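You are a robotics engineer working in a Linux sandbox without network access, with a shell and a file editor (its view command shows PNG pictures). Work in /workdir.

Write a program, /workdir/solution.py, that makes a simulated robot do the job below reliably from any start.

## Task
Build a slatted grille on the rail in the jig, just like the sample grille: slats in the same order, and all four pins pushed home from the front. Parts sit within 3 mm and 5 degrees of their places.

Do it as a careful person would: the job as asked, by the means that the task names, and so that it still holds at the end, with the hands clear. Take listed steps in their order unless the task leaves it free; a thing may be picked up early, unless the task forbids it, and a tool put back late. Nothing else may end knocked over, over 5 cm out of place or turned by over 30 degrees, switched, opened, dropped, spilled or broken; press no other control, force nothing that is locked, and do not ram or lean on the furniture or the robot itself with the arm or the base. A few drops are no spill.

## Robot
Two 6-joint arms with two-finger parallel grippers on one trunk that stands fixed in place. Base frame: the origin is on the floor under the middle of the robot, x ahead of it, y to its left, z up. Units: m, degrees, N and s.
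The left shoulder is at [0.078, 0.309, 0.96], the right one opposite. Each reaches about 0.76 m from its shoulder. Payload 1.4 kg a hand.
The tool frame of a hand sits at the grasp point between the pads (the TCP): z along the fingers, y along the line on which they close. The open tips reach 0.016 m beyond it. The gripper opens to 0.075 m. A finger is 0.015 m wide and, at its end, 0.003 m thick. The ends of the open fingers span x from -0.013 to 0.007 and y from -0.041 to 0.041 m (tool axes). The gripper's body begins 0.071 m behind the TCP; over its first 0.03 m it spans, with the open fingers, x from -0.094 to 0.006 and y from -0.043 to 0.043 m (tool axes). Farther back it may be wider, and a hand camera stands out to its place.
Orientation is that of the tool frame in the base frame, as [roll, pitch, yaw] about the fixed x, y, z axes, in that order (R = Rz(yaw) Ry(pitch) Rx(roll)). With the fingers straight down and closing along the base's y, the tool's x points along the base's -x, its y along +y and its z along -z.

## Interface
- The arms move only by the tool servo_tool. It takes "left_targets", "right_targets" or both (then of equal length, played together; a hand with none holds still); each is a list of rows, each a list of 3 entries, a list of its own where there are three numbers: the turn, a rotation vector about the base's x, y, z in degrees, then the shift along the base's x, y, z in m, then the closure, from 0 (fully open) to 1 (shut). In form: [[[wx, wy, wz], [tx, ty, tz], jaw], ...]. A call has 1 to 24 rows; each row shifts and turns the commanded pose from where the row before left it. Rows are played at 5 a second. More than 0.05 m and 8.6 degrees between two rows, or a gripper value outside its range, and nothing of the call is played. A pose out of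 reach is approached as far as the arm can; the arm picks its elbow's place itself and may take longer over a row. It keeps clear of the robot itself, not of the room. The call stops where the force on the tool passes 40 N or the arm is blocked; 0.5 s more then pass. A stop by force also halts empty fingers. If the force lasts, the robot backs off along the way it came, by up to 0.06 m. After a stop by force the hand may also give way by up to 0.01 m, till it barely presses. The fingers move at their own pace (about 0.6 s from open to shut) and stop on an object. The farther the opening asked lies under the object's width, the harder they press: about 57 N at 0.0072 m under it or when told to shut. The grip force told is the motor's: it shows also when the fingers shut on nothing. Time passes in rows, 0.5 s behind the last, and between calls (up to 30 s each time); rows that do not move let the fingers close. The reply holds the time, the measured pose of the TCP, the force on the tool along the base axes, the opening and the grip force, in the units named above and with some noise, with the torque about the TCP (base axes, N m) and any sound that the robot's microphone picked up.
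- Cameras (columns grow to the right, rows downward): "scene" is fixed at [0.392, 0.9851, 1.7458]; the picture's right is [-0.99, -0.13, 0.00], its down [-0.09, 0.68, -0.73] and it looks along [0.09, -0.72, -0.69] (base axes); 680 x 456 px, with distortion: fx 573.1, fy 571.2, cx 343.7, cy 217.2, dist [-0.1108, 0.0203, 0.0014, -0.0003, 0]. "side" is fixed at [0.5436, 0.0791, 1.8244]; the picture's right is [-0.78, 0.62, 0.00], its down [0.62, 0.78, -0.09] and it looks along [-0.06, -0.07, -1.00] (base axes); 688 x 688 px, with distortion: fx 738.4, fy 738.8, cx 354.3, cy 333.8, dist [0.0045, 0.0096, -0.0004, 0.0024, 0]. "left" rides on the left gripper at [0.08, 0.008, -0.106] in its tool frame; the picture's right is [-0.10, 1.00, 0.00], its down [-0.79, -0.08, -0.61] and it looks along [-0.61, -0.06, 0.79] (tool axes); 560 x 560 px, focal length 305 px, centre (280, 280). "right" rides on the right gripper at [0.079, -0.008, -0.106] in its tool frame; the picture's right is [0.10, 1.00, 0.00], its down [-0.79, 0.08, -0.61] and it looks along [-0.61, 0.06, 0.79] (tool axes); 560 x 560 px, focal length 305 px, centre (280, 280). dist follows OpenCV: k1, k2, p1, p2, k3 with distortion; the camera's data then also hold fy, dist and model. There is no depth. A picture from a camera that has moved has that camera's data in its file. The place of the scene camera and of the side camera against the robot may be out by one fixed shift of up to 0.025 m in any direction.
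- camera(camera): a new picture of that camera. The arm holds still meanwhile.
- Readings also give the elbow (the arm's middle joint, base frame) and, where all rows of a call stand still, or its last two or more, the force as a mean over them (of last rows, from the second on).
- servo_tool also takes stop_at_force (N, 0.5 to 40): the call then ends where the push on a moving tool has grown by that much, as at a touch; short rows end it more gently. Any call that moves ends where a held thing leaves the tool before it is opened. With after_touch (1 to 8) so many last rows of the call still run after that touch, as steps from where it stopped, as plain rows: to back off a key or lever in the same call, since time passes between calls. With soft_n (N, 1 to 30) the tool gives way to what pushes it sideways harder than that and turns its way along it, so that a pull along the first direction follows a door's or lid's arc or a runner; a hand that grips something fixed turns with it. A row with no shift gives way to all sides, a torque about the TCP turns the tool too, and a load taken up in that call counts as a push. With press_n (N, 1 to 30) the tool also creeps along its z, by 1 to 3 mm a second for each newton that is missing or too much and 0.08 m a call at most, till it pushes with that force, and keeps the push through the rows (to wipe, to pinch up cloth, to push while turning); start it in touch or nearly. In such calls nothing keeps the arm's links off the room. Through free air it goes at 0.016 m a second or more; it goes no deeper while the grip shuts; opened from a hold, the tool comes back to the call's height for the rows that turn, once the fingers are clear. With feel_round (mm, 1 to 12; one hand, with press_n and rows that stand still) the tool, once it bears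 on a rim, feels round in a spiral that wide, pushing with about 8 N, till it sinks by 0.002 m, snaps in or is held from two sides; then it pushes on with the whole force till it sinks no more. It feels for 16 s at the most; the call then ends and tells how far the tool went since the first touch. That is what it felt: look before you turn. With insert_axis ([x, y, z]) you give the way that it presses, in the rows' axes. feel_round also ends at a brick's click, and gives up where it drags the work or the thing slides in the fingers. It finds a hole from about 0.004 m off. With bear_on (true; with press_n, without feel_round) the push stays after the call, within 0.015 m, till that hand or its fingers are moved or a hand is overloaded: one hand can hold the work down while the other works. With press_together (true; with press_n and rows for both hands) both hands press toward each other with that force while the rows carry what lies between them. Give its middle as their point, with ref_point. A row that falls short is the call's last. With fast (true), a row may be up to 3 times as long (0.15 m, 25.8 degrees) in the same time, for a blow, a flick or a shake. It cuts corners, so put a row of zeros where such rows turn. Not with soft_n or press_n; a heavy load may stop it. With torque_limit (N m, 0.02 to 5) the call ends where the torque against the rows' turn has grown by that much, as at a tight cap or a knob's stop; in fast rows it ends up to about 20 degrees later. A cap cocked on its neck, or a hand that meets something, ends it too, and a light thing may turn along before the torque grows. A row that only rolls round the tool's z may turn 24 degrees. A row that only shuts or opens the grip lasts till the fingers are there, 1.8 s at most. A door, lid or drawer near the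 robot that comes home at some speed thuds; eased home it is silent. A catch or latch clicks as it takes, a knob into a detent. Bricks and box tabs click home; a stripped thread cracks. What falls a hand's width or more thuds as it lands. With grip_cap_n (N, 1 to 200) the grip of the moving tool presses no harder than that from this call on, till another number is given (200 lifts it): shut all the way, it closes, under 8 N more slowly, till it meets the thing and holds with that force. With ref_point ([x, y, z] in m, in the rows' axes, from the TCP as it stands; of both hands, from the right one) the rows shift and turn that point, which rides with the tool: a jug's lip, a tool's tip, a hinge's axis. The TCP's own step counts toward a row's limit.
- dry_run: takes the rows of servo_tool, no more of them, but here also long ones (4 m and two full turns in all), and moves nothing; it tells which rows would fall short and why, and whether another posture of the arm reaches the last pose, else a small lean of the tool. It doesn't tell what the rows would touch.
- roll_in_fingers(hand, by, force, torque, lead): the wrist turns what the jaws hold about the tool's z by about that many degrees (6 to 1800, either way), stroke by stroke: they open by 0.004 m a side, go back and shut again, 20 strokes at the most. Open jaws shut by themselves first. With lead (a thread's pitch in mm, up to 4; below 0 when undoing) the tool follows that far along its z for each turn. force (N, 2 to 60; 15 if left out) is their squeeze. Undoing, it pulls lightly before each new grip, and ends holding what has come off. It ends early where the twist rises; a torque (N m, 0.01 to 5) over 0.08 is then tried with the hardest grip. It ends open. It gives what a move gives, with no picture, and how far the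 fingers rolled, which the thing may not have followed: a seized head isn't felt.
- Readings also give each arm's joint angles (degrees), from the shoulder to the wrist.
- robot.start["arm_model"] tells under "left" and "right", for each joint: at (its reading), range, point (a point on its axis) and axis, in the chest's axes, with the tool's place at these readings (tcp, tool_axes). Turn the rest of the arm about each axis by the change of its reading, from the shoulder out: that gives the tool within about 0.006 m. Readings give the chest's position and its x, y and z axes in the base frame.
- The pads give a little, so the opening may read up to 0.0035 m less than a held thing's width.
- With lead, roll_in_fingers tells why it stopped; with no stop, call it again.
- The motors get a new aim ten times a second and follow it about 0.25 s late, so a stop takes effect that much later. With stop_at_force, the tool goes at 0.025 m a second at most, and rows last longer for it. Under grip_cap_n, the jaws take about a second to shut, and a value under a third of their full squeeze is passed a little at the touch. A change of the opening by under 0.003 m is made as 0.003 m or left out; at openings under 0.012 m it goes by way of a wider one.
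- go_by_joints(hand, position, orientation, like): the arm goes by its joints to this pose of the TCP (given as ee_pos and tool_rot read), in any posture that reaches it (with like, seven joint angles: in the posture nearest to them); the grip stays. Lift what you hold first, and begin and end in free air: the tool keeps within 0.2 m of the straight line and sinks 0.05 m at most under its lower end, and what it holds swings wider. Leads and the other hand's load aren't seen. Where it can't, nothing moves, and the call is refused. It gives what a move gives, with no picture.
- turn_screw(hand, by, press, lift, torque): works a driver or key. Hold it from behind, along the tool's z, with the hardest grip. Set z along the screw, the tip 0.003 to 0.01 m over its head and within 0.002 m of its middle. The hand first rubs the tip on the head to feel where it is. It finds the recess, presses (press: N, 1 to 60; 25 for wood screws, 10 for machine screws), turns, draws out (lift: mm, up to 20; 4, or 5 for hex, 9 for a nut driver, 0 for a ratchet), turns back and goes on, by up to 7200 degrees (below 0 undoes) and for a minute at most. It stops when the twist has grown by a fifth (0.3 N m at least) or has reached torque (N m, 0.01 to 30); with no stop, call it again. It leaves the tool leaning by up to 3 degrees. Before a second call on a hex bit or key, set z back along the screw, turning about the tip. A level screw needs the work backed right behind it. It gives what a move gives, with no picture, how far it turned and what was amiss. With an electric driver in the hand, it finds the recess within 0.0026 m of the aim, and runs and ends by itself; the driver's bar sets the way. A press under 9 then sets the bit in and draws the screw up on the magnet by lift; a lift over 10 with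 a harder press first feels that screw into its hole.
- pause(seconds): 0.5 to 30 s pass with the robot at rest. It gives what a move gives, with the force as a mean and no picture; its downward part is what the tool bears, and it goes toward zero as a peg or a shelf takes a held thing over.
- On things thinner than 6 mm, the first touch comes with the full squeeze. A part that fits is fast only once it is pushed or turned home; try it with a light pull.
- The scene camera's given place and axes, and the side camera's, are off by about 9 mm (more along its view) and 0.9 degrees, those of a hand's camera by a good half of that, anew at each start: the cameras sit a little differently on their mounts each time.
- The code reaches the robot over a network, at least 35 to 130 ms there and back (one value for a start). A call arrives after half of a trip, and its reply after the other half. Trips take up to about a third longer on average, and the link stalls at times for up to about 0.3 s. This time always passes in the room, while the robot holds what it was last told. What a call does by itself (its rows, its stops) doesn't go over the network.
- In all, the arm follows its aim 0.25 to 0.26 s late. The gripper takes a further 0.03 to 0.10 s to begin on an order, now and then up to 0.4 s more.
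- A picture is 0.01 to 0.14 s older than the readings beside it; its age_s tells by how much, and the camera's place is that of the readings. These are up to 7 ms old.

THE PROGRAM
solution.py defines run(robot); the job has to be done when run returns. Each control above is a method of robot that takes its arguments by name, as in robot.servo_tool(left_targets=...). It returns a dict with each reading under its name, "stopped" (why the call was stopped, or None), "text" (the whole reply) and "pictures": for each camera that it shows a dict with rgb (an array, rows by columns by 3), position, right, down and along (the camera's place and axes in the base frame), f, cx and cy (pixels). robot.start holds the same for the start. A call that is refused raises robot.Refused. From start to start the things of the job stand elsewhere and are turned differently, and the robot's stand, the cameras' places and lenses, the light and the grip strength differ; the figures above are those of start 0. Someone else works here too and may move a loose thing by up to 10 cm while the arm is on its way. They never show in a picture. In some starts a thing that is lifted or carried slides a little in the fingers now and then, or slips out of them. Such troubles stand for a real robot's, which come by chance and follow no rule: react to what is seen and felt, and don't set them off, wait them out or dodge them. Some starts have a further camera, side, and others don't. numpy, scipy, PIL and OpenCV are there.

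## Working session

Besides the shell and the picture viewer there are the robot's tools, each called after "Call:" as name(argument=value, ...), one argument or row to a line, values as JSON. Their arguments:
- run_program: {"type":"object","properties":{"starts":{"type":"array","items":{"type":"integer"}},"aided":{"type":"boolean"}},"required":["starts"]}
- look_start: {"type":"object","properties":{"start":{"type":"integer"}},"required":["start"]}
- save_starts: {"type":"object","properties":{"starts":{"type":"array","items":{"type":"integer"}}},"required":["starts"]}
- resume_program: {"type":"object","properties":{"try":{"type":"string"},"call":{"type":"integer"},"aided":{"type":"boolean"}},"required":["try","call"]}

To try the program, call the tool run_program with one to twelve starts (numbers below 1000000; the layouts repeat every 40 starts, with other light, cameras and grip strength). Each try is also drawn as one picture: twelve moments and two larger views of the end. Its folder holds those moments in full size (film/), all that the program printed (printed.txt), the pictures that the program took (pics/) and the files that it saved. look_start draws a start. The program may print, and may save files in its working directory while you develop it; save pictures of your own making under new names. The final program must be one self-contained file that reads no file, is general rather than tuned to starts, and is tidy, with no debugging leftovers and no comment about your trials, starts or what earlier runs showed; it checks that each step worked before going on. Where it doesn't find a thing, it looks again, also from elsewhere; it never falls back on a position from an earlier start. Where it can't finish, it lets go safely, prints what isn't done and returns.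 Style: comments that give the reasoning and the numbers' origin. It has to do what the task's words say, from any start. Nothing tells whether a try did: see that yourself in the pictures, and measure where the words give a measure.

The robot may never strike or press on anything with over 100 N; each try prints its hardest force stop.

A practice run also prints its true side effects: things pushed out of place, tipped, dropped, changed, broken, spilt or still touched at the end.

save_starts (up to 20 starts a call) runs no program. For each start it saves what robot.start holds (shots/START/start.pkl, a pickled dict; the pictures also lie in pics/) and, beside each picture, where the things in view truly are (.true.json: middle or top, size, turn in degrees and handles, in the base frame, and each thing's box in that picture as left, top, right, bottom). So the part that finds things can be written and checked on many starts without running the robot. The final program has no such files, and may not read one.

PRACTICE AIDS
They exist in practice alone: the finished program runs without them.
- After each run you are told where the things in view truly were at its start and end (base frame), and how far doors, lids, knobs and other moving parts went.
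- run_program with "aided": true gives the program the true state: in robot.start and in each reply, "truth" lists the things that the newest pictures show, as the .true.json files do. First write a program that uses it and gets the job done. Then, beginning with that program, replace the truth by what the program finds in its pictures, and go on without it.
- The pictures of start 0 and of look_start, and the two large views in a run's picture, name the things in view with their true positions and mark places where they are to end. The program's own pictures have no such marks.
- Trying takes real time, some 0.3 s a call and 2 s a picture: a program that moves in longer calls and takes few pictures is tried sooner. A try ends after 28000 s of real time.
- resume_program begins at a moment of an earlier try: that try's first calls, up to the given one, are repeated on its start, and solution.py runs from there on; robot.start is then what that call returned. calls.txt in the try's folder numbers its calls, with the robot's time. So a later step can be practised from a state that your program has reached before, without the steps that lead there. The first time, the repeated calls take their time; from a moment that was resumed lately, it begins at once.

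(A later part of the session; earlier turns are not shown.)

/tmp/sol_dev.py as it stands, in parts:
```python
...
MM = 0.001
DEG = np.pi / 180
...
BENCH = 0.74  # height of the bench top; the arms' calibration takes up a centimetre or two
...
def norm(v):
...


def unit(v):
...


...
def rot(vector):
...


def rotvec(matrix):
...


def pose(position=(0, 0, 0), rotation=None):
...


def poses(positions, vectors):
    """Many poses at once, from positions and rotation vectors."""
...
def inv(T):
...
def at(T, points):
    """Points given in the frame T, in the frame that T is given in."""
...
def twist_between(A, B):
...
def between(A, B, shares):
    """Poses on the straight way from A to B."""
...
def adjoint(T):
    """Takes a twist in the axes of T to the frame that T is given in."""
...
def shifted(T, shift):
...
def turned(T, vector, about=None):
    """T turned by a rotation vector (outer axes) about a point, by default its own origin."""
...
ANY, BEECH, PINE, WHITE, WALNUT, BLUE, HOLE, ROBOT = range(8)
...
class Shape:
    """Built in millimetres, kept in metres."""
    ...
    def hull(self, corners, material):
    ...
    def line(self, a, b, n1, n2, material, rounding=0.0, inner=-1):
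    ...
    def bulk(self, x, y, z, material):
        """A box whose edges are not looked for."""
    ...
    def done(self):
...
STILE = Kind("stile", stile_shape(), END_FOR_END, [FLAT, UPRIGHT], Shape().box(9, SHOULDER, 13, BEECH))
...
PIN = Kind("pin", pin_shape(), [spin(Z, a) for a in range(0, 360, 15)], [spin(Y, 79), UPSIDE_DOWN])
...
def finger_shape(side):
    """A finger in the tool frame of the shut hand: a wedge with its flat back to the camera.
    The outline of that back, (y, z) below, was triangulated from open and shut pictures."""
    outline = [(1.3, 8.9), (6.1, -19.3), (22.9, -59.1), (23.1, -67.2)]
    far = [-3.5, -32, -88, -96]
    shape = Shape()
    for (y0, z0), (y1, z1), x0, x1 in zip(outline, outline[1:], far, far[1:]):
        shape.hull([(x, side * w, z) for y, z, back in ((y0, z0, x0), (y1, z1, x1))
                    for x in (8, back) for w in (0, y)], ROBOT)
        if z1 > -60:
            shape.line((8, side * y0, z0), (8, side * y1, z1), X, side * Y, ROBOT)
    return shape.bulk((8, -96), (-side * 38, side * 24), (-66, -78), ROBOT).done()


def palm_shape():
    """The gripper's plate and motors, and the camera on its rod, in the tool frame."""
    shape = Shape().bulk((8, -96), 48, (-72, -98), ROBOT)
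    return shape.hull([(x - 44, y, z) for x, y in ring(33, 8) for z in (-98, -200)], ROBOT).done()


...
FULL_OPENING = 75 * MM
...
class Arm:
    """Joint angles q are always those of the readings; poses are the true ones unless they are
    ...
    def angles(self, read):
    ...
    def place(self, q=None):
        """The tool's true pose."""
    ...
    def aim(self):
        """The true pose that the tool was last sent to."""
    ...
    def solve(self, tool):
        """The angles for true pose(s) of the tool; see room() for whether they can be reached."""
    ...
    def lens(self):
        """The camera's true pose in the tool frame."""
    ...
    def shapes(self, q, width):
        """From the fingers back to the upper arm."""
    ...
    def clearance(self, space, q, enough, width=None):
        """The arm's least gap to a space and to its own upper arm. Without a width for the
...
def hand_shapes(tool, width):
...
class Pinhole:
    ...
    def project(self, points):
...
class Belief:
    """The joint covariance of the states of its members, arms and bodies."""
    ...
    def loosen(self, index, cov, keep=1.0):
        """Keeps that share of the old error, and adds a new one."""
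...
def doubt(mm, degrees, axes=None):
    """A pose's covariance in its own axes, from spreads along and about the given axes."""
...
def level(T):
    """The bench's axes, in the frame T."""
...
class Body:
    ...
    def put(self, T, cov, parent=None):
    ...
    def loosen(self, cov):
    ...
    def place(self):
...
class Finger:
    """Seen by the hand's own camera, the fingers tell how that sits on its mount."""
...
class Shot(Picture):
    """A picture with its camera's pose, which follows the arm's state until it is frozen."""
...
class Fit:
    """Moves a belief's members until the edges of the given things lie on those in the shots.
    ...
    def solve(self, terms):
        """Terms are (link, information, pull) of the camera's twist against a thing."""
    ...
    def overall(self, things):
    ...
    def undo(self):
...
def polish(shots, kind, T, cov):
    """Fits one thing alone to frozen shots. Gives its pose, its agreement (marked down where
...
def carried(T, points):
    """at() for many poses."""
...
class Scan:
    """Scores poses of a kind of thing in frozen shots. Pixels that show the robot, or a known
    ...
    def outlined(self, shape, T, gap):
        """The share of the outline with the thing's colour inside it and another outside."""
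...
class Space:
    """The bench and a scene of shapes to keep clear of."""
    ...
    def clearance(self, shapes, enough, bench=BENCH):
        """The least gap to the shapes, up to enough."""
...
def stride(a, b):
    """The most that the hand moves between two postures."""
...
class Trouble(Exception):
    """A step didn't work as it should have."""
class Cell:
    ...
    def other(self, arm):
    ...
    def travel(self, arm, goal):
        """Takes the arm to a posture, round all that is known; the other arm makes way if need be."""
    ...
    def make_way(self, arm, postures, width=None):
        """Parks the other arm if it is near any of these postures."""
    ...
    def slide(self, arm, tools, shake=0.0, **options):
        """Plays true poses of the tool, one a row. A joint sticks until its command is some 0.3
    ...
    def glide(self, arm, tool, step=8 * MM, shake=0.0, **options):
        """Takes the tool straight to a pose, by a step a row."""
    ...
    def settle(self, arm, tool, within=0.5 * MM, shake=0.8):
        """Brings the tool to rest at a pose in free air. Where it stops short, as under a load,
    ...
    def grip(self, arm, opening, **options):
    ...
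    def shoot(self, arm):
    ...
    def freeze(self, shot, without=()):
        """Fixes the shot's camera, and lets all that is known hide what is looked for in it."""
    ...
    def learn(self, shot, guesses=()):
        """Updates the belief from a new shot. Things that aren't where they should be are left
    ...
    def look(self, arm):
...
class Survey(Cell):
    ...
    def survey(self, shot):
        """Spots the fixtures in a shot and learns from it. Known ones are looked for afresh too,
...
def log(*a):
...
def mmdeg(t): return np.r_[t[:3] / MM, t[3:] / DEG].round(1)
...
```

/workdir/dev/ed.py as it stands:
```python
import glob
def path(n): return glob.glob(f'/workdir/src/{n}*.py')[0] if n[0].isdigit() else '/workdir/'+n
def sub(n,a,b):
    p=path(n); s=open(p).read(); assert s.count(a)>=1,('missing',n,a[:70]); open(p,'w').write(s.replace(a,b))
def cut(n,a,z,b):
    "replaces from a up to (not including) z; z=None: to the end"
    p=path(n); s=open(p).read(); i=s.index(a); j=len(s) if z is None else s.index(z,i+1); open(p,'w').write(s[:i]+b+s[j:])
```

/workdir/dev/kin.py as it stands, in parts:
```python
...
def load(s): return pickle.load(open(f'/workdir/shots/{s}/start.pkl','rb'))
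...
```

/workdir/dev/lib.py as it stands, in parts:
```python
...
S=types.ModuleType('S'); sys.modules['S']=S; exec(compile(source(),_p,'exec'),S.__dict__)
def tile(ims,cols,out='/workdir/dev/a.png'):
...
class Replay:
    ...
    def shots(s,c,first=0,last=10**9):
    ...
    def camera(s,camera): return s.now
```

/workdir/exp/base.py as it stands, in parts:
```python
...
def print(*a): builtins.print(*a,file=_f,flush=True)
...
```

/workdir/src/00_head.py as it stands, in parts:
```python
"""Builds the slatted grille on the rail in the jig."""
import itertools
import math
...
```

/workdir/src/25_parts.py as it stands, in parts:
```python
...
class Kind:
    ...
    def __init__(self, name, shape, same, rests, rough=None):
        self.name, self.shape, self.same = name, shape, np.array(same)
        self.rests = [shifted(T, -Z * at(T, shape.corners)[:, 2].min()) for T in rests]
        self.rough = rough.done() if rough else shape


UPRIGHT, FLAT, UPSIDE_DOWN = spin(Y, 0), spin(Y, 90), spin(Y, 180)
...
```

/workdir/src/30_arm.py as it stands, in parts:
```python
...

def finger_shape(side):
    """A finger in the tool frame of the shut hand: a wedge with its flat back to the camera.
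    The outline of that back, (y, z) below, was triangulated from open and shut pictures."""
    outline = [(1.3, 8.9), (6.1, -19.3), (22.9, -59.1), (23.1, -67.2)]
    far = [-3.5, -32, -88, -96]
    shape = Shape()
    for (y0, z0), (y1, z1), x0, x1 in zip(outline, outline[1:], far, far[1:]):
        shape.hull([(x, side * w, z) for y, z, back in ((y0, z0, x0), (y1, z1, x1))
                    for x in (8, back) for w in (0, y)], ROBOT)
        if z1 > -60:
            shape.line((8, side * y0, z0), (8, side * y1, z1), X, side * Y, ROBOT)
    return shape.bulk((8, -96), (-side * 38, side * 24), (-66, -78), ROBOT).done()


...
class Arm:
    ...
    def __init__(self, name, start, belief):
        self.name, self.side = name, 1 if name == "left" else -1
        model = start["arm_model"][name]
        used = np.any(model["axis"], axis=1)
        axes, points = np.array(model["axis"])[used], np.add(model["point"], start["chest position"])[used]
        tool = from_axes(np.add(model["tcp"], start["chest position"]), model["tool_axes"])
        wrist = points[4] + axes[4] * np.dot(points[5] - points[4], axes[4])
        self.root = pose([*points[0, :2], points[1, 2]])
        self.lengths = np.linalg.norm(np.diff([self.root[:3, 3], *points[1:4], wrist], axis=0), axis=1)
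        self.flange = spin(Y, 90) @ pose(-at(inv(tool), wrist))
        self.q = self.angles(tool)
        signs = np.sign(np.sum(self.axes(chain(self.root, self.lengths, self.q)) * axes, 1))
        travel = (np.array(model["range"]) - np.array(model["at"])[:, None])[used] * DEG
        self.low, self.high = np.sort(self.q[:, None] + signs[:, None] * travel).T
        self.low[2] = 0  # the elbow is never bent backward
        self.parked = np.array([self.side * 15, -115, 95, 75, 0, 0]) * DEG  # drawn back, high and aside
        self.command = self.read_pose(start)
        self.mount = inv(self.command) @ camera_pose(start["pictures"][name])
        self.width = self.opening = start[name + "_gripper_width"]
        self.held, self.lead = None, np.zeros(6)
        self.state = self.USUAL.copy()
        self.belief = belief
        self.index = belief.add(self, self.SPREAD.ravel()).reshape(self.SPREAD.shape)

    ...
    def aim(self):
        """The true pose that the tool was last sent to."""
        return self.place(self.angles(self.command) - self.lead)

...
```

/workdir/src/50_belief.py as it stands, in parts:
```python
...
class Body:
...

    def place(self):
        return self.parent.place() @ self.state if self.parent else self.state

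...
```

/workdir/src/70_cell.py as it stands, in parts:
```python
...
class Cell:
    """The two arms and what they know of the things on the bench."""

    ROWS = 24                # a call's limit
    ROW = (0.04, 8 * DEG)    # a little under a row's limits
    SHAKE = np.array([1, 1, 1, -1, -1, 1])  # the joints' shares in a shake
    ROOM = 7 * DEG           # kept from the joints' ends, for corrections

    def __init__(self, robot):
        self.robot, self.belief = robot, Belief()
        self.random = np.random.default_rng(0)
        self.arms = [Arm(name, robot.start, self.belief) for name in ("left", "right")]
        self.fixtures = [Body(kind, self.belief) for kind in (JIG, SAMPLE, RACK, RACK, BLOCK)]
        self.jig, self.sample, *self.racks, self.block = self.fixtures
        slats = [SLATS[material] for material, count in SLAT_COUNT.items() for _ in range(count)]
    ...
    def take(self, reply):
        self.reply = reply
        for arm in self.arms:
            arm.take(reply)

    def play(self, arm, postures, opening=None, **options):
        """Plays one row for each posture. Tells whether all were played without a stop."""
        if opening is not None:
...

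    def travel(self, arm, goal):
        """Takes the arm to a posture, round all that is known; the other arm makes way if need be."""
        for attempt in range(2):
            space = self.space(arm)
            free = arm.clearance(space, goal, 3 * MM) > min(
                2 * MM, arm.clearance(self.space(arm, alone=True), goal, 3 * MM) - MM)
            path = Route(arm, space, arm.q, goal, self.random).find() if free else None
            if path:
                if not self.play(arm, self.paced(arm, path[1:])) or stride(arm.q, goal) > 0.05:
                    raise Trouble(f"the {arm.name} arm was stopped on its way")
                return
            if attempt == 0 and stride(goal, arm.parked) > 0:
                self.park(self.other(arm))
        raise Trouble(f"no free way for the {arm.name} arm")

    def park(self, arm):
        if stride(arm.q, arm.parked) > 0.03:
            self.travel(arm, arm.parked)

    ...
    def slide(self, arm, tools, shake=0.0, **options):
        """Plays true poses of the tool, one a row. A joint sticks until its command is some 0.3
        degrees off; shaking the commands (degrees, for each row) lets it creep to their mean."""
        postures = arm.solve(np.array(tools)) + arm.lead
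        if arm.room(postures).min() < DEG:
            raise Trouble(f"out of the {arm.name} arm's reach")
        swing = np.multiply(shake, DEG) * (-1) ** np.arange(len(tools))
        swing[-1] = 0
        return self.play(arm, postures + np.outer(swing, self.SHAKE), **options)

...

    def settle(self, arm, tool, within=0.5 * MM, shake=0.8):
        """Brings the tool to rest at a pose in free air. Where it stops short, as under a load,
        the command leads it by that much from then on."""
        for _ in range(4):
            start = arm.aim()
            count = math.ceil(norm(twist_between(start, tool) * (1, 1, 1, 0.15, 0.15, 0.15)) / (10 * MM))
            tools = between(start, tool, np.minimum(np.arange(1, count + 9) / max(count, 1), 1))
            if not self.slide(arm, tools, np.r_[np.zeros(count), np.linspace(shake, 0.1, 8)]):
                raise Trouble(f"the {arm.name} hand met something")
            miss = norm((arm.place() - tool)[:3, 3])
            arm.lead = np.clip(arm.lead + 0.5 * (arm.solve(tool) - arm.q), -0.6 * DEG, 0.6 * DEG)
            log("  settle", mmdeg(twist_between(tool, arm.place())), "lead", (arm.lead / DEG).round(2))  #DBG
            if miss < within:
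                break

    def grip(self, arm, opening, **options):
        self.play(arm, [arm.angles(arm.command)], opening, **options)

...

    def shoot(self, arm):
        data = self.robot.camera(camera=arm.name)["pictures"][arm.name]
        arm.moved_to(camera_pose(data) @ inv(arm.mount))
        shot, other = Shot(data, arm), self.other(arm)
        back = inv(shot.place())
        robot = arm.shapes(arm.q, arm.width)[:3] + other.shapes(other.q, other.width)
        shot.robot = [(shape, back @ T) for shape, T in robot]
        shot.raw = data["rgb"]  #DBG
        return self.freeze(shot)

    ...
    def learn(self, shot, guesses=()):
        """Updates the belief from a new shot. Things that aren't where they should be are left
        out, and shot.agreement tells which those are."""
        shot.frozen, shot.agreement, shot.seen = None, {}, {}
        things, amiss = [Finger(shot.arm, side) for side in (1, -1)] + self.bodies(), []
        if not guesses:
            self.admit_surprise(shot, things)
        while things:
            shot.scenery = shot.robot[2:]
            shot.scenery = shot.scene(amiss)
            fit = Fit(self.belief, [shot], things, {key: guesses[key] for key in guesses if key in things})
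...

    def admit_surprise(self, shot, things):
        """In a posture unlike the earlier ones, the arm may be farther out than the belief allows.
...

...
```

View /workdir/dev/a.png

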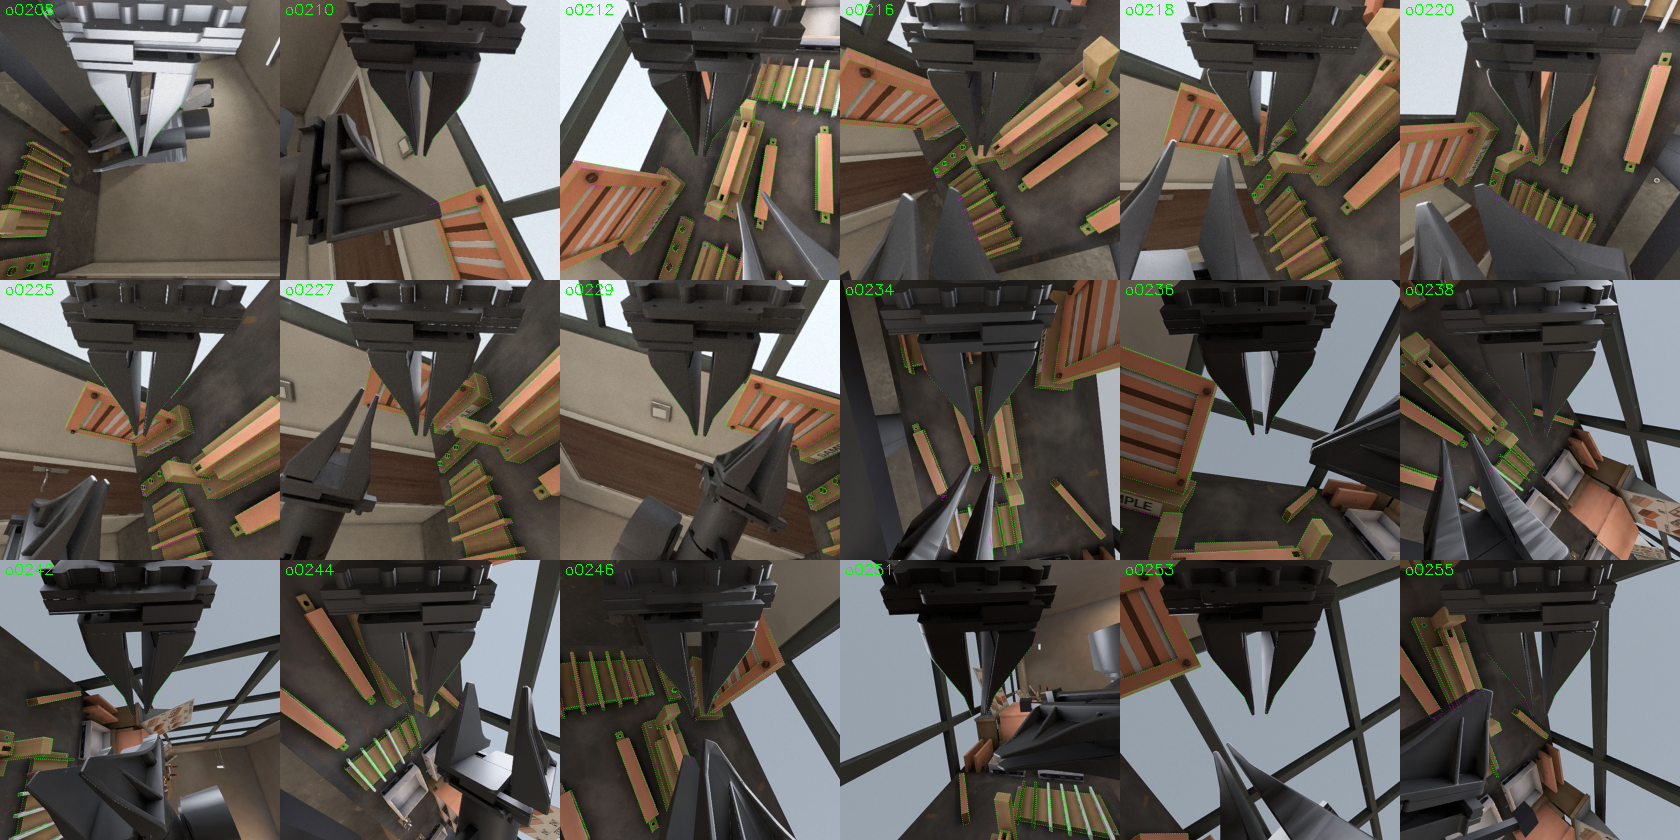

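```bash
cd /workdir && cat >> dev/lib.py <<'E'
def wire(shot,scene,sc=3,col=(0,255,0)):
    im=cv2.resize(np.ascontiguousarray(np.asarray(shot.raw,np.uint8)[:,:,::-1]),None,fx=sc,fy=sc,interpolation=cv2.INTER_CUBIC)
    im=(255*(im/255.)**.7).astype(np.uint8)
    for sh,T in scene:
        for so in sh.solids:
            p=S.at(T,so.probes); p=p[p[:,2]>.02]
            for u in shot.project(p): cv2.circle(im,tuple(int(k) for k in np.clip(((u+.5)*sc-.5)*16,-1e6,1e6)),20,col,-1,cv2.LINE_AA,4)
    return im
def crop(im,u,h):
    im=np.pad(im,((h,h),(h,h),(0,0))); x,y=np.clip(np.int_(u),0,im.shape[0]-2*h); return im[y:y+2*h,x:x+2*h][::-1,::-1]
E
cat > /tmp/a.py <<'E'
from lib import *
from S import *
R=Replay('014_start2'); c=S.Survey(R); S.draw=lambda *a:None; I=[]; K=[]
for shot in R.shots(c):
    if S.CALLS[0]<=14: c.survey(shot)
    else: c.learn(shot)
    o=c.other(shot.arm); T=inv(shot.place())@o.place()
    if S.CALLS[0]>205: K.append((S.CALLS[0],np.array(shot.raw),shot.f,shot.centre,T,o.width))
    if S.CALLS[0] in(210,218,220,244,255,236):
        I.append(crop(wire(shot,hand_shapes(T,o.width)[:2]),shot.project(at(T,(0,0,-.01)))*3,250))
tile(I,3); pickle.dump(K,open('/workdir/dev/hands.pkl','wb'))
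E
./py /tmp/a.py
```

```text
(no output)
```

View /workdir/dev/a.png

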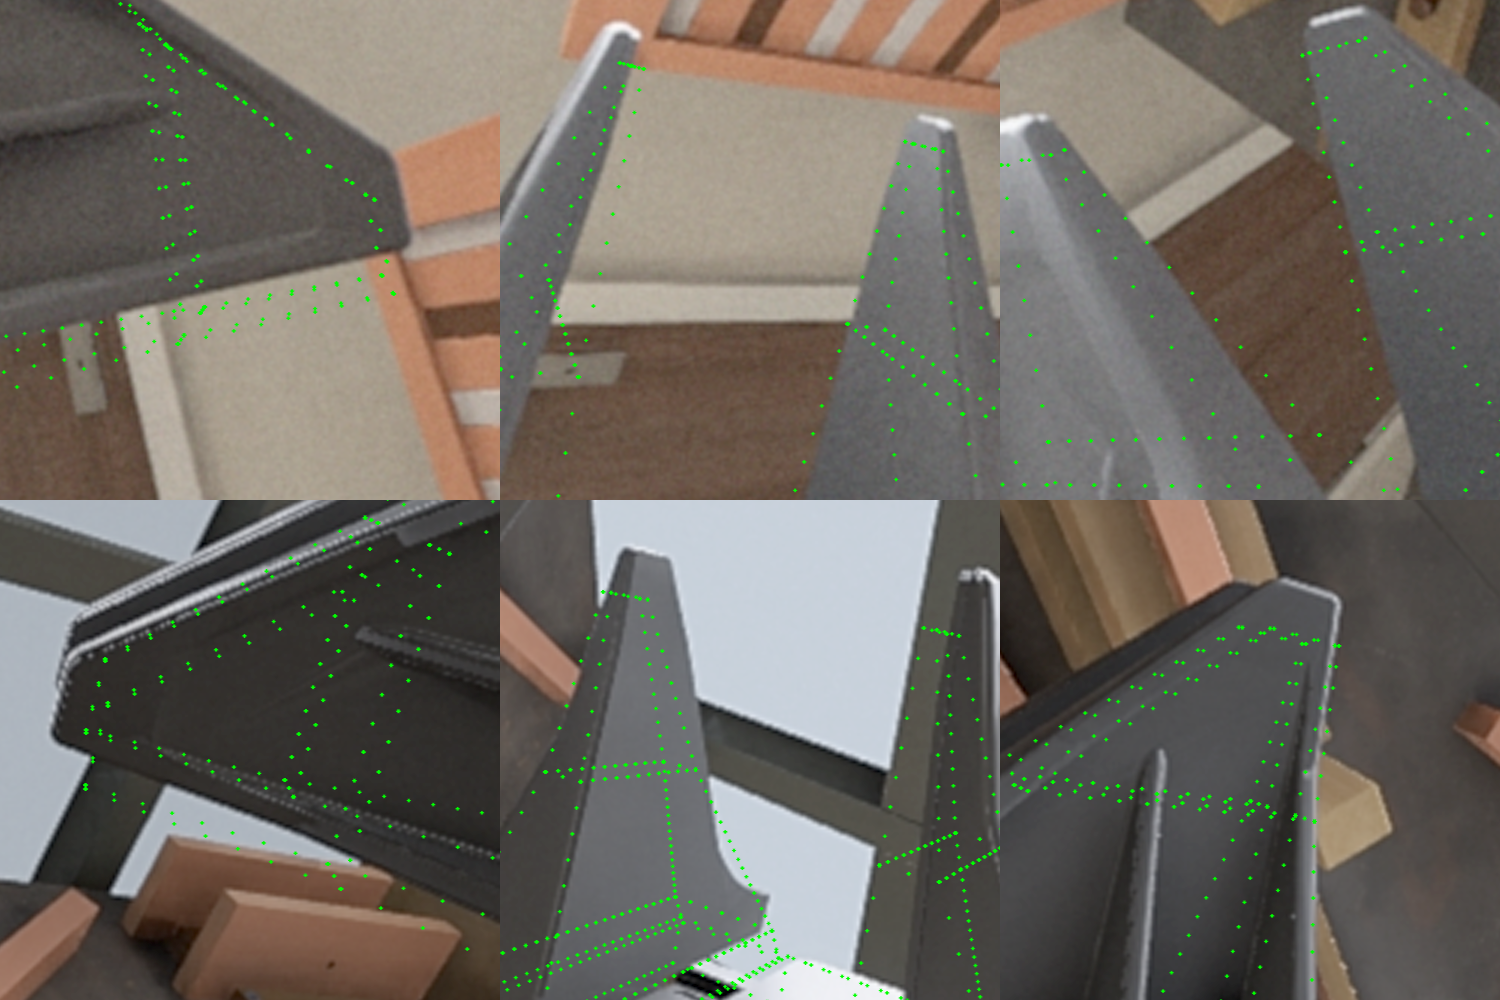

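```bash
cd /workdir && cat > /tmp/e.py <<'E'
from ed import *
cut('30','    outline = [(1.3','def palm_shape','''    outline = [(1.4, 13.4), (6.1, -15), (21.4, -51.5), (23.1, -63)]
    far = [-7, -33, -84, -98]
    shape = Shape()
    for (y0, z0), (y1, z1), x0, x1 in zip(outline, outline[1:], far, far[1:]):
        shape.hull([(x, side * w, z) for y, z, back in ((y0, z0, x0), (y1, z1, x1))
                    for x in (5, back) for w in (0, y)], ROBOT)
        if z1 > -60:
            shape.line((5, side * y0, z0), (5, side * y1, z1), X, side * Y, ROBOT)
    return shape.bulk((6, -96), (-side * 38, side * 24), (-62, -76), ROBOT).done()


''')
sub('30','bulk((8, -96), 48, (-72, -98), ROBOT)','bulk((7, -96), 48, (-69, -98), ROBOT)')
E
./py /tmp/e.py
cat > /tmp/a.py <<'E'
from lib import *
from S import *
M=[]
for s in range(40):
    st=pickle.load(open(f'/workdir/shots/{s}/start.pkl','rb'))
    for n in('left','right'):
        B=Belief(); a=Arm(n,st,B); sh=Shot(st['pictures'][n],a); th=[Finger(a,1),Finger(a,-1)]
        f=Fit(B,[sh],th); tip=at(a.mount@inv(a.lens()),(.005,0,.0134))/MM
        M.append(np.r_[f.overall(th),tip,mmdeg(a.state[a.MOUNT])])
M=np.array(M); g=M[:,0]>.8; print(g.sum(),M[g].mean(0).round(2),'\n',M[g].std(0).round(2))
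I=[]
class Sh(Pinhole): pass
for n,raw,f,ce,T,w in pickle.load(open('/workdir/dev/hands.pkl','rb')):
    s=Sh(); s.raw,s.f,s.centre=raw,f,ce
    if n in(210,227,255): I.append(crop(wire(s,hand_shapes(T,w),2),s.project(at(T,(-.02,0,-.04)))*2,280))
tile(I,3)
E
./py /tmp/a.py
```

```text
59 [ 0.97  6.77 -0.16 14.12  0.14  1.89  0.53  0.02  0.01 -0.  ] 
 [0.02 3.61 3.05 4.13 2.82 2.41 4.91 0.09 0.12 0.23]
```

View /workdir/dev/a.png

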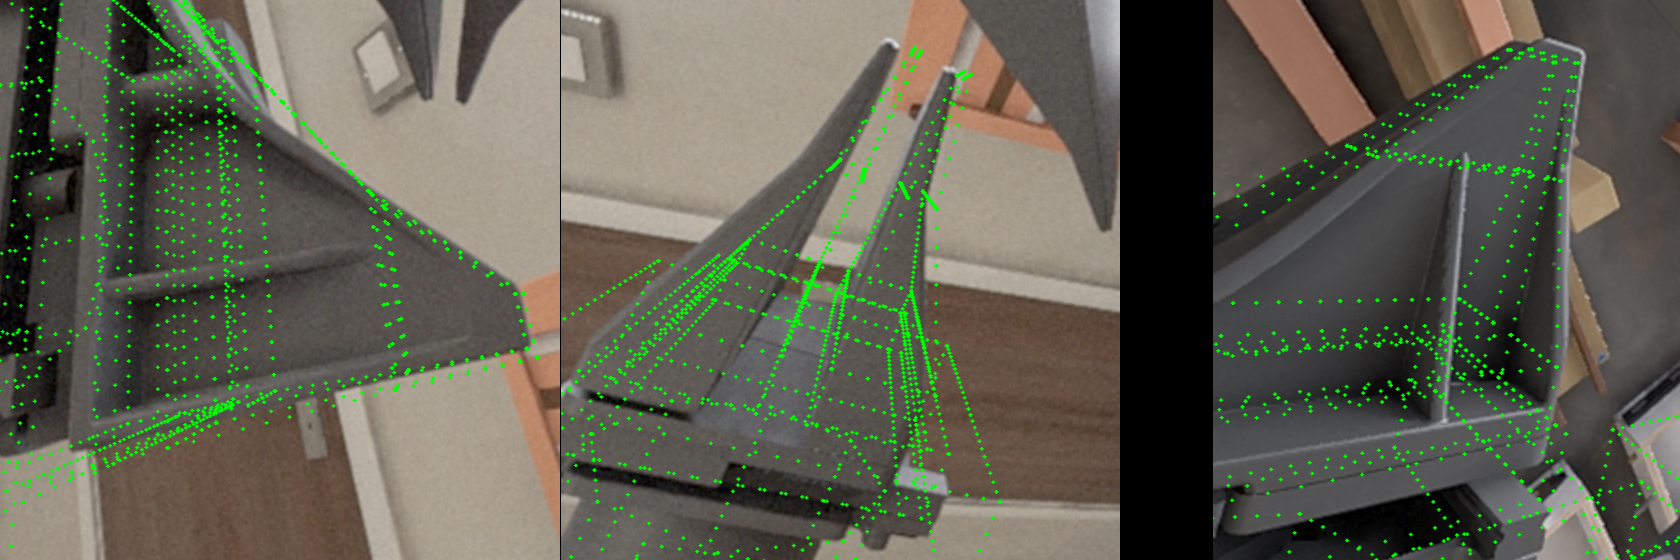

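```bash
cd /workdir
cat > /tmp/e.py <<'E'
from ed import *
cut('30','def finger_shape','def palm_shape','''TIP = np.array([(6.5, 0, 14.1), (-5.5, 0, 14.1)]) * MM  # the corners of a fingertip


def finger_shape(side):
    """A finger in the tool frame of the shut hand: a wedge with its flat back to the camera.
    The outline of that back, (y, z) below, was measured in the pictures of both hands."""
    outline = [(1.4, 14.1), (6.1, -14.3), (21.4, -50.8), (23.1, -62)]
    far = [-5.5, -31.5, -82, -97]
    shape = Shape()
    for (y0, z0), (y1, z1), x0, x1 in zip(outline, outline[1:], far, far[1:]):
        shape.hull([(x, side * w, z) for y, z, back in ((y0, z0, x0), (y1, z1, x1))
                    for x in (6.5, back) for w in (0, y)], ROBOT)
        if z1 > -60:
            shape.line((6.5, side * y0, z0), (6.5, side * y1, z1), X, side * Y, ROBOT)
    return shape.bulk((7, -96), (-side * 38, side * 24), (-62, -76), ROBOT).done()


''')
sub('70','''        if not guesses:
            self.admit''','''        if not shot.arm.sighted:
            self.sight_fingers(shot, things[:2])
        if not guesses:
            self.admit''')
sub('70','''    def admit_surprise''','''    def sight_fingers(self, shot, fingers):
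        """A camera may sit a centimetre off its place, too far for one fit; so several start
        from places round it."""
        arm, usual = shot.arm, shot.arm.state
        shot.scenery = []

        def agreement(shift):
            arm.state = usual.copy()
            arm.state[Arm.MOUNT, :3] += np.multiply(shift, MM)
            fit = Fit(self.belief, [shot], fingers)
            fit.undo()
            return min(fit.agreement.values()) - 0.003 * norm(shift)

        arm.sighted = agreement(max(itertools.product((0, -6, 6), (0, -6, 6), (0, -9, 9)), key=agreement)) > 0.8
        if not arm.sighted:
            arm.state = usual

    def admit_surprise''')
sub('30','''        self.held, self.lead = None, np.zeros(6)
''','''        self.held, self.lead, self.sighted = None, np.zeros(6), False
''')
sub('70','''    def shoot(self, arm):
        data = self.robot.camera(camera=arm.name)["pictures"][arm.name]
''','''    def shoot(self, arm, reply=None):
        data = (reply or self.robot.camera(camera=arm.name))["pictures"][arm.name]
''')
sub('75','''        for arm in self.arms:
            self.grip(arm, 4 * MM)
''','''        for arm in self.arms:
            self.learn(self.shoot(arm, self.robot.start))
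        for arm in self.arms:
            self.grip(arm, self.AJAR)
''')
sub('70','''    ROOM = 7 * DEG ''','''    AJAR = 6 * MM            # nearly shut, the fingers hide least
    ROOM = 7 * DEG ''')
sub('25','''        self.rough = rough.done() if rough else shape
''','''        self.rough = rough.done() if rough else shape
        self.half = self.rough.corners.max(0)
''')
E
./py /tmp/e.py
cat > src/80_grasp.py <<'E'


# ----------------------------------------------------------------------------
# Grasps
# ----------------------------------------------------------------------------

class Grasp:
    """A hold on a part, in the part's frame. The hand comes along the way, tilted about the line
    on which it closes, until its leading corner is at the depth past the part's origin."""

    def __init__(self, kind, way, closing, depth, along, tilt):
        turn = np.transpose([np.cross(closing, way), closing, way]) @ rot(Y * tilt * DEG)
        pad = turn @ (0, 0, 9 * MM)
        sideways = Y * along * MM - pad + way * (pad @ way)
        self.tool = pose(sideways + way * (depth - (TIP @ turn.T @ way).max()), turn)
        self.way, self.span = way, 2 * abs(kind.half @ closing)
        self.cost = (tilt / 40) ** 2 + (along / 50) ** 2


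def bar_grasps(kind, ways, closings, alongs, tilts):
    """The tips go 4 mm past a slat's far face, and 18 mm onto anything deeper."""
    return [Grasp(kind, way, closing, min(abs(kind.half @ way) + 4 * MM, 18 * MM - abs(kind.half @ way)), *rest)
            for way, closing, *rest in itertools.product(ways, closings, alongs, tilts)]


@functools.cache
def fitting_grasps(kind):
    """Grasps from the grille's front, where the hand has room all the way down between the stiles."""
    if kind is PIN:
        return [Grasp(kind, -Z, Y, -1.5 * MM, 0, tilt) for tilt in range(-45, 46, 5)]
    alongs = range(-30, 31, 10) if kind is STILE else (-12, 0, 12)
    return bar_grasps(kind, [X], [Z, -Z], alongs, range(-45, 46, 15))


@functools.cache
def passing_grasps(kind):
    """Grasps that leave a bar's middle free for the other hand."""
    alongs, tilts = (-80, -60, -45, -30, 30, 45, 60, 80), range(-50, 51, 10)
    alongs = [along for along in alongs if abs(along) * MM < kind.half[1] - 0.015]
    return bar_grasps(kind, [X], [Z, -Z], alongs, tilts) + bar_grasps(kind, [Z, -Z], [X], alongs, tilts)


class Hands(Survey):
    """Picks parts up and passes them from hand to hand."""

    HOVER = 30 * MM   # from where a hand goes straight in, and to where it comes straight out
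    SPARE = 16 * MM   # how much wider than a part the fingers open

    def strain(self, arm, q):
        """A cost for postures near the joints' ends; infinite beyond the room kept there."""
        room = arm.room(q)
        return np.where(room > self.ROOM, (2 * self.ROOM / np.maximum(room, self.ROOM)) ** 2, np.inf)

    def fittings(self, part, stations, arms, grasps=None):
        """Ways to hold a part so that it can be led through the stations: (cost, arm, grasp,
        the stations turned to suit)."""
        grasps = grasps or fitting_grasps(part.kind)
        turned_stations = np.array(stations)[None] @ part.kind.same[:, None]
        found = []
        for arm in arms:
            space = self.space(arm, alone=True, without=[part])
            for grasp in grasps:
                postures = arm.solve(turned_stations @ grasp.tool)
                costs = grasp.cost + self.strain(arm, postures).max(1)
                for i in cheapest(costs):
                    if all(arm.clearance(space, q, 2 * MM, grasp.span + 4 * MM) > MM for q in postures[i]):
                        found.append((costs[i], arm, grasp, turned_stations[i]))
                        break
        return sorted(found, key=lambda entry: entry[0])

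    def picks(self, part, arm, grasps, skews=((0, 0, 0),), most=1):
        """Ways to pick a part up: (cost, arm, grasp, the tool's pose on the part, the opening).
        A skewed hand (degrees about the part's axes) turns the part to its pads as it shuts."""
        T, space = part.place(), self.space(arm, alone=True, without=[part])
        below = part.parent if part.parent in self.racks + [self.block] else None
        floor = at(below.place(), below.shape.corners)[:, 2].max() if below else at(T, part.shape.corners)[:, 2].min()
        options = [(grasp, same, skew) for grasp in grasps for same in part.kind.same
                   if (T @ same)[2, :3] @ grasp.way < -0.6 for skew in skews]
        if not options:
            return []
        holds = np.array([same @ grasp.tool for grasp, same, _ in options])
        turns = np.array([skew for _, _, skew in options]) * DEG
        pivots = holds[:, :3, 3] * Y
        tools = T @ poses(pivots, turns) @ poses(-pivots, np.zeros(3)) @ holds
        spans = np.array([grasp.span for grasp, _, _ in options])
        openings = np.minimum(spans + self.SPARE + 0.04 * np.linalg.norm(turns, axis=1), FULL_OPENING)
        lowest = carried(tools, TIP)[..., 2].min(1) - np.abs(tools[:, 2, 1]) * (openings / 2 + 2 * MM)
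        tools[:, 2, 3] += np.maximum(0, floor + MM - lowest)
        postures = arm.solve(np.stack([tools, shifted(tools, Z * self.HOVER)], 1))
        costs = [grasp.cost for grasp, _, _ in options] + self.strain(arm, postures).max(1) \
            + 14 * np.linalg.norm(turns, axis=1)
        free = (i for i in cheapest(costs)[:300]
                if arm.clearance(space, postures[i, 0], MM, openings[i]) > 0.5 * MM
                and space.clearance(arm.shapes(postures[i, 0], 0)[2:], 0.008) >= 0.008
                and arm.clearance(space, postures[i, 1], 0.008, openings[i]) >= 0.008)
        return [(costs[i], arm, options[i][0], inv(T) @ tools[i], openings[i]) for i in itertools.islice(free, most)]

    def meeting(self, part, giver, held, grasp, then=None):
        """Where the giver, holding the part with its tool at held, can offer it to the other
        hand's grasp: low over the clear bench before the jig. Gives the part's pose, or None."""
        taker, opening = self.other(giver), grasp.span + self.SPARE
        hands = Space(hand_shapes(held, 2 * abs(part.kind.half @ held[:3, 1]) + self.SPARE))
        if hands.clearance(hand_shapes(grasp.tool, opening), 0.01, bench=-1) < 0.01:
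            return None
        count, x = 20000, self.jig.place()[0, 3]
        places = poses(self.random.uniform((0.26, -0.12, BENCH + 0.05), (x - 0.08, 0.12, BENCH + 0.3), (count, 3)),
                       Rotation.random(count, self.random).as_rotvec())
        costs = 10 * (places[:, 2, 3] + np.abs(places[:, 0, 3] - (x - 0.13)))
        postures = {}
        for arm, tool, away, near in ((giver, held, held[:3, 2], giver.q), (taker, grasp.tool, grasp.way, then)):
            postures[arm] = arm.solve(places[:, None] @ np.array([tool, shifted(tool, -away * self.HOVER)]))
            costs += self.strain(arm, postures[arm]).max(1) + (0 if near is None else stride(postures[arm][:, 0], near))
        space = self.space(giver, alone=True, without=[part])
        for i in cheapest(costs)[:60]:
            mine, yours = ([arm.shapes(q, opening) for q in postures[arm][i]] for arm in (giver, taker))
            if (space.clearance([(part.shape, places[i])], 0.02) >= 0.02
                    and all(arm.clearance(space, q, 0.02, opening) >= 0.02 for arm in postures for q in postures[arm][i])
                    and Space(mine[0][2:]).clearance(yours[0][2:] + yours[1], 0.01) >= 0.01):
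                return places[i]
        return None

    # --- acting

    def clasp(self, arm, part):
        """Shuts the hand on a part, which turns flat to the pads. Tells whether it is there."""
        self.grip(arm, 0)
        T = inv(arm.place()) @ part.place()
        face = unit(T[1, :3] * (1, 1, 0)) if part.kind is PIN else max((X, -X, Z, -Z), key=lambda v: T[1, :3] @ v)
        if abs(arm.width + MM - 2 * norm(part.kind.half * face)) > 3.2 * MM:
            return False
        nearest = at(T, at(inv(T), TIP.mean(0)) * (Z if part.kind is PIN else Y))
        turn = rotvec(Rotation.align_vectors([Y], [T[:3, :3] @ face])[0].as_matrix())
        T = shifted(turned(T, turn, nearest), -Y * nearest)
        arm.held = part.put(arm.place() @ T, doubt((1.5, 0.3, 1.5), (1.5, 1.5, 1), inv(T)), arm)
        return True

    def confirm(self, shot, part, slack):
        """Tells whether the shot shows the part, where it was believed to be or within the slack."""
        if shot.agreement[part] > 0.8:
            return True
        self.freeze(shot, without=[part])
        T, scan = part.place(), Scan([shot])
        twists = self.random.multivariate_normal(np.zeros(6), slack, 600)
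        tries = T @ poses(twists[:, :3], twists[:, 3:])
        starts = [T, *tries[np.argsort(-scan.outlined(part.shape, tries, 3 * MM))[:4]]]
        T, agreement, _ = max((polish([shot], part.kind, T, slack / 4) for T in starts), key=lambda fit: fit[1])
        log("  confirm", part.kind.name, round(shot.agreement[part], 2), round(agreement, 2), mmdeg(twist_between(part.place(), T)))  #DBG
        if agreement > max(0.5, shot.agreement[part]):
            part.put(T, slack / 16, part.parent)
            self.learn(shot)
        return shot.agreement[part] > 0.5

    def check_hold(self, arm, slid=2.0):
        """Measures afresh how the part sits in the fingers, where it may have slid (mm)."""
        part = arm.held
        if arm.width > 2.5 * MM:
            slack = doubt((slid, 0.1, slid), (slid / 4, slid, slid / 4), inv(part.state))
            part.loosen(slack)
            if self.confirm(self.look(arm), part, 9 * slack):
                return
        self.lose(part)

    def lose(self, part):
        for arm in self.arms:
            if arm.held is part:
                arm.held = None
        part.put(part.place(), doubt(0, 0)).known = False
        raise Trouble(f"the {part.kind.name} is not where it was")

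    def pick(self, part, arm, tool, opening):
        self.grip(arm, opening)
        self.make_way(arm, [arm.solve(part.place() @ tool)])
        self.travel(arm, arm.solve(shifted(part.place() @ tool, Z * self.HOVER)))
        slack = doubt((2, 2, 0.2), (0.5, 0.5, 1), level(part.place()))
        part.loosen(slack)
        if not self.confirm(self.look(arm), part, 4 * slack):
            self.lose(part)
        self.reach(arm, part.place() @ tool)
        caught = self.clasp(arm, part)
        if not caught:
            self.grip(arm, opening)
        self.glide(arm, shifted(arm.aim(), Z * self.HOVER), 5 * MM)
        if not caught:
            self.lose(part)
        self.check_hold(arm)

    def hand_over(self, part, grasp, place):
        giver = part.parent
        taker, opening = self.other(giver), grasp.span + self.SPARE
        self.grip(taker, opening)
        self.travel(giver, giver.solve(place @ inv(part.state)))
        self.check_hold(giver)
        self.travel(taker, taker.solve(part.place() @ shifted(grasp.tool, -grasp.way * self.HOVER)), ask=False)
        self.look(taker)
        self.reach(taker, part.place() @ grasp.tool)
        if not self.clasp(taker, part):
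            self.grip(taker, opening)
            self.glide(taker, part.place() @ shifted(grasp.tool, -grasp.way * self.HOVER))
            raise Trouble(f"the {taker.name} hand missed the {part.kind.name}")
        self.let_go(giver, self.SPARE)
        self.check_hold(taker)

    def let_go(self, arm, spare, way=None):
        """Opens the fingers by the spare width and draws the hand back."""
        arm.held = None
        self.grip(arm, arm.width + spare)
        self.glide(arm, shifted(arm.aim(), -(arm.aim()[:3, 2] if way is None else way) * self.HOVER), 6 * MM)

    def take_up(self, part, fittings):
        """Picks the part up in a fitting grasp, or else in one from which it can be passed on."""
        options = [(cost + pick[0], *pick[1:]) for cost, arm, grasp, _ in fittings
                   for pick in self.picks(part, arm, [grasp])]
        skews = [(0, 0, 0)] if part.parent else [(0, y, z) for y in range(-30, 31, 10) for z in range(-30, 31, 15)]
        for arm in self.arms if not options and part.kind is not PIN else ():
            takes = [grasp for _, taker, grasp, _ in fittings if taker is not arm][:8]
            options += itertools.islice(
                (pick for pick in self.picks(part, arm, passing_grasps(part.kind), skews, 6)
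                 if any(self.meeting(part, arm, same @ pick[2].tool, grasp) is not None
                        for grasp in takes for same in part.kind.same)), 1)
        if not options:
            raise Trouble(f"no way to pick up the {part.kind.name}")
        cost, arm, grasp, tool, opening = min(options, key=lambda option: option[0])
        log("PICK", part.kind.name, arm.name, round(cost, 1), mmdeg(twist_between(np.eye(4), tool)), (arm.solve(part.place() @ tool) / DEG).round())  #DBG
        self.pick(part, arm, tool, opening)

    def fetch(self, part, stations):
        """Gets the part into a hand that can lead it through the stations. Gives those, turned to
        suit the grasp."""
        fittings = self.fittings(part, stations, self.arms)
        if part.parent not in self.arms:
            self.take_up(part, fittings)
        for _ in range(3):
            arm = part.parent
            usual, same = min(itertools.product(fitting_grasps(part.kind), part.kind.same), key=lambda pair: norm(
                twist_between(inv(part.state @ pair[1]), pair[0].tool) * (10, 10, 10, 1, 1, 1)))
            part.rename(same)
            actual = copy.copy(usual)
            actual.tool = inv(part.state)
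            if actual.tool[:3, 1] @ usual.tool[:3, 1] > 0.9 and norm((actual.tool - usual.tool)[:3, 3]) < 0.015:
                for _, _, _, turned_stations in self.fittings(part, stations, [arm], [actual]):
                    return turned_stations
            self.pass_on(part, [(grasp, taker.solve(way[0] @ grasp.tool))
                                for _, taker, grasp, way in fittings if taker is not arm])
        raise Trouble(f"no good hold on the {part.kind.name}")

    def pass_on(self, part, takes):
        """Hands the part over into one of the given grasps, or else into one to hand it back from."""
        giver = part.parent
        others = sorted(passing_grasps(part.kind), key=lambda grasp: grasp.cost)[:40]
        for grasp, then in takes + [(grasp, None) for grasp in others]:
            for same in part.kind.same:
                place = self.meeting(part, giver, inv(part.state @ same), grasp, then)
                if place is not None:
                    part.rename(same)
                    log("PASS", place[:3, 3].round(2), place[:3, 1].round(1), mmdeg(twist_between(np.eye(4), grasp.tool)), (giver.solve(place @ inv(part.state)) / DEG).round(), (self.other(giver).solve(place @ grasp.tool) / DEG).round())  #DBG
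                    return self.hand_over(part, grasp, place)
        raise Trouble(f"no way to pass the {part.kind.name} to the other hand")


def cheapest(costs):
    """The numbers of the finite costs, from the least up."""
    return np.argsort(costs)[:np.isfinite(costs).sum()]
E
cat > /tmp/e.py <<'E'
from ed import *
sub('00','import itertools','import copy\nimport functools\nimport itertools')
sub('50','''    def place(self):
        return self.parent.place() @''','''    def rename(self, same):
        """Turns the body's frame in a way that leaves its shape as it is."""
        self.state = self.state @ same
        cov, turn = self.belief.cov, adjoint(inv(same))
        cov[self.index] = turn @ cov[self.index]
        cov[:, self.index] = cov[:, self.index] @ turn.T

    def place(self):
        return self.parent.place() @''')
sub('70','def travel(self, arm, goal):','def travel(self, arm, goal, ask=True):')
sub('70','the other arm makes way if need be."""\n        for attempt in range(2):','the other arm may be asked to make way."""\n        for attempt in range(1 + ask):')
sub('70','if attempt == 0 and stride(goal, arm.parked) > 0:','if attempt < ask:')
sub('70','self.travel(arm, arm.parked)','self.travel(arm, arm.parked, ask=False)')
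cut('70','    def settle(','    def grip(','''    def settle(self, arm, tool, shake=0.8, step=6 * MM):
        """Glides to a pose and stays there while a shake dies away."""
        start = arm.aim()
        count = math.ceil(norm(twist_between(start, tool) * (1, 1, 1, 0.1, 0.1, 0.1)) / step + 0.01)
        tools = between(start, tool, np.minimum(np.arange(1, count + 9) / count, 1))
        done = self.slide(arm, tools, np.r_[np.zeros(count), np.linspace(shake, 0.1, 8)])
        log("  settle", (arm.place() - tool)[:3, 3].round(4) / MM)  #DBG
        return done

    def reach(self, arm, tool):
        """Puts the open hand round a part."""
        start = arm.aim()
        if not self.settle(arm, tool, 0.45) or norm((arm.place() - tool)[:3, 3]) > 6 * MM:
            self.glide(arm, start)
            raise Trouble(f"the {arm.name} hand met something")

''')
sub('70','postures = arm.solve(np.array(tools)) + arm.lead','postures = arm.solve(np.array(tools))')
sub('30','self.angles(self.command) - self.lead','self.angles(self.command)')
sub('30','self.held, self.lead, self.sighted = None, np.zeros(6), False','self.held, self.sighted = None, False')
sub('70','[1, 1, 1, -1, -1, 1]','[1, 1, -1, 1, -1, 1]')
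E
./py /tmp/e.py; python3 --version; python3 -c "import scipy,numpy;print(scipy.__version__,numpy.__version__)"
```

```text
Python 3.13.15
1.16.1 2.3.5
```

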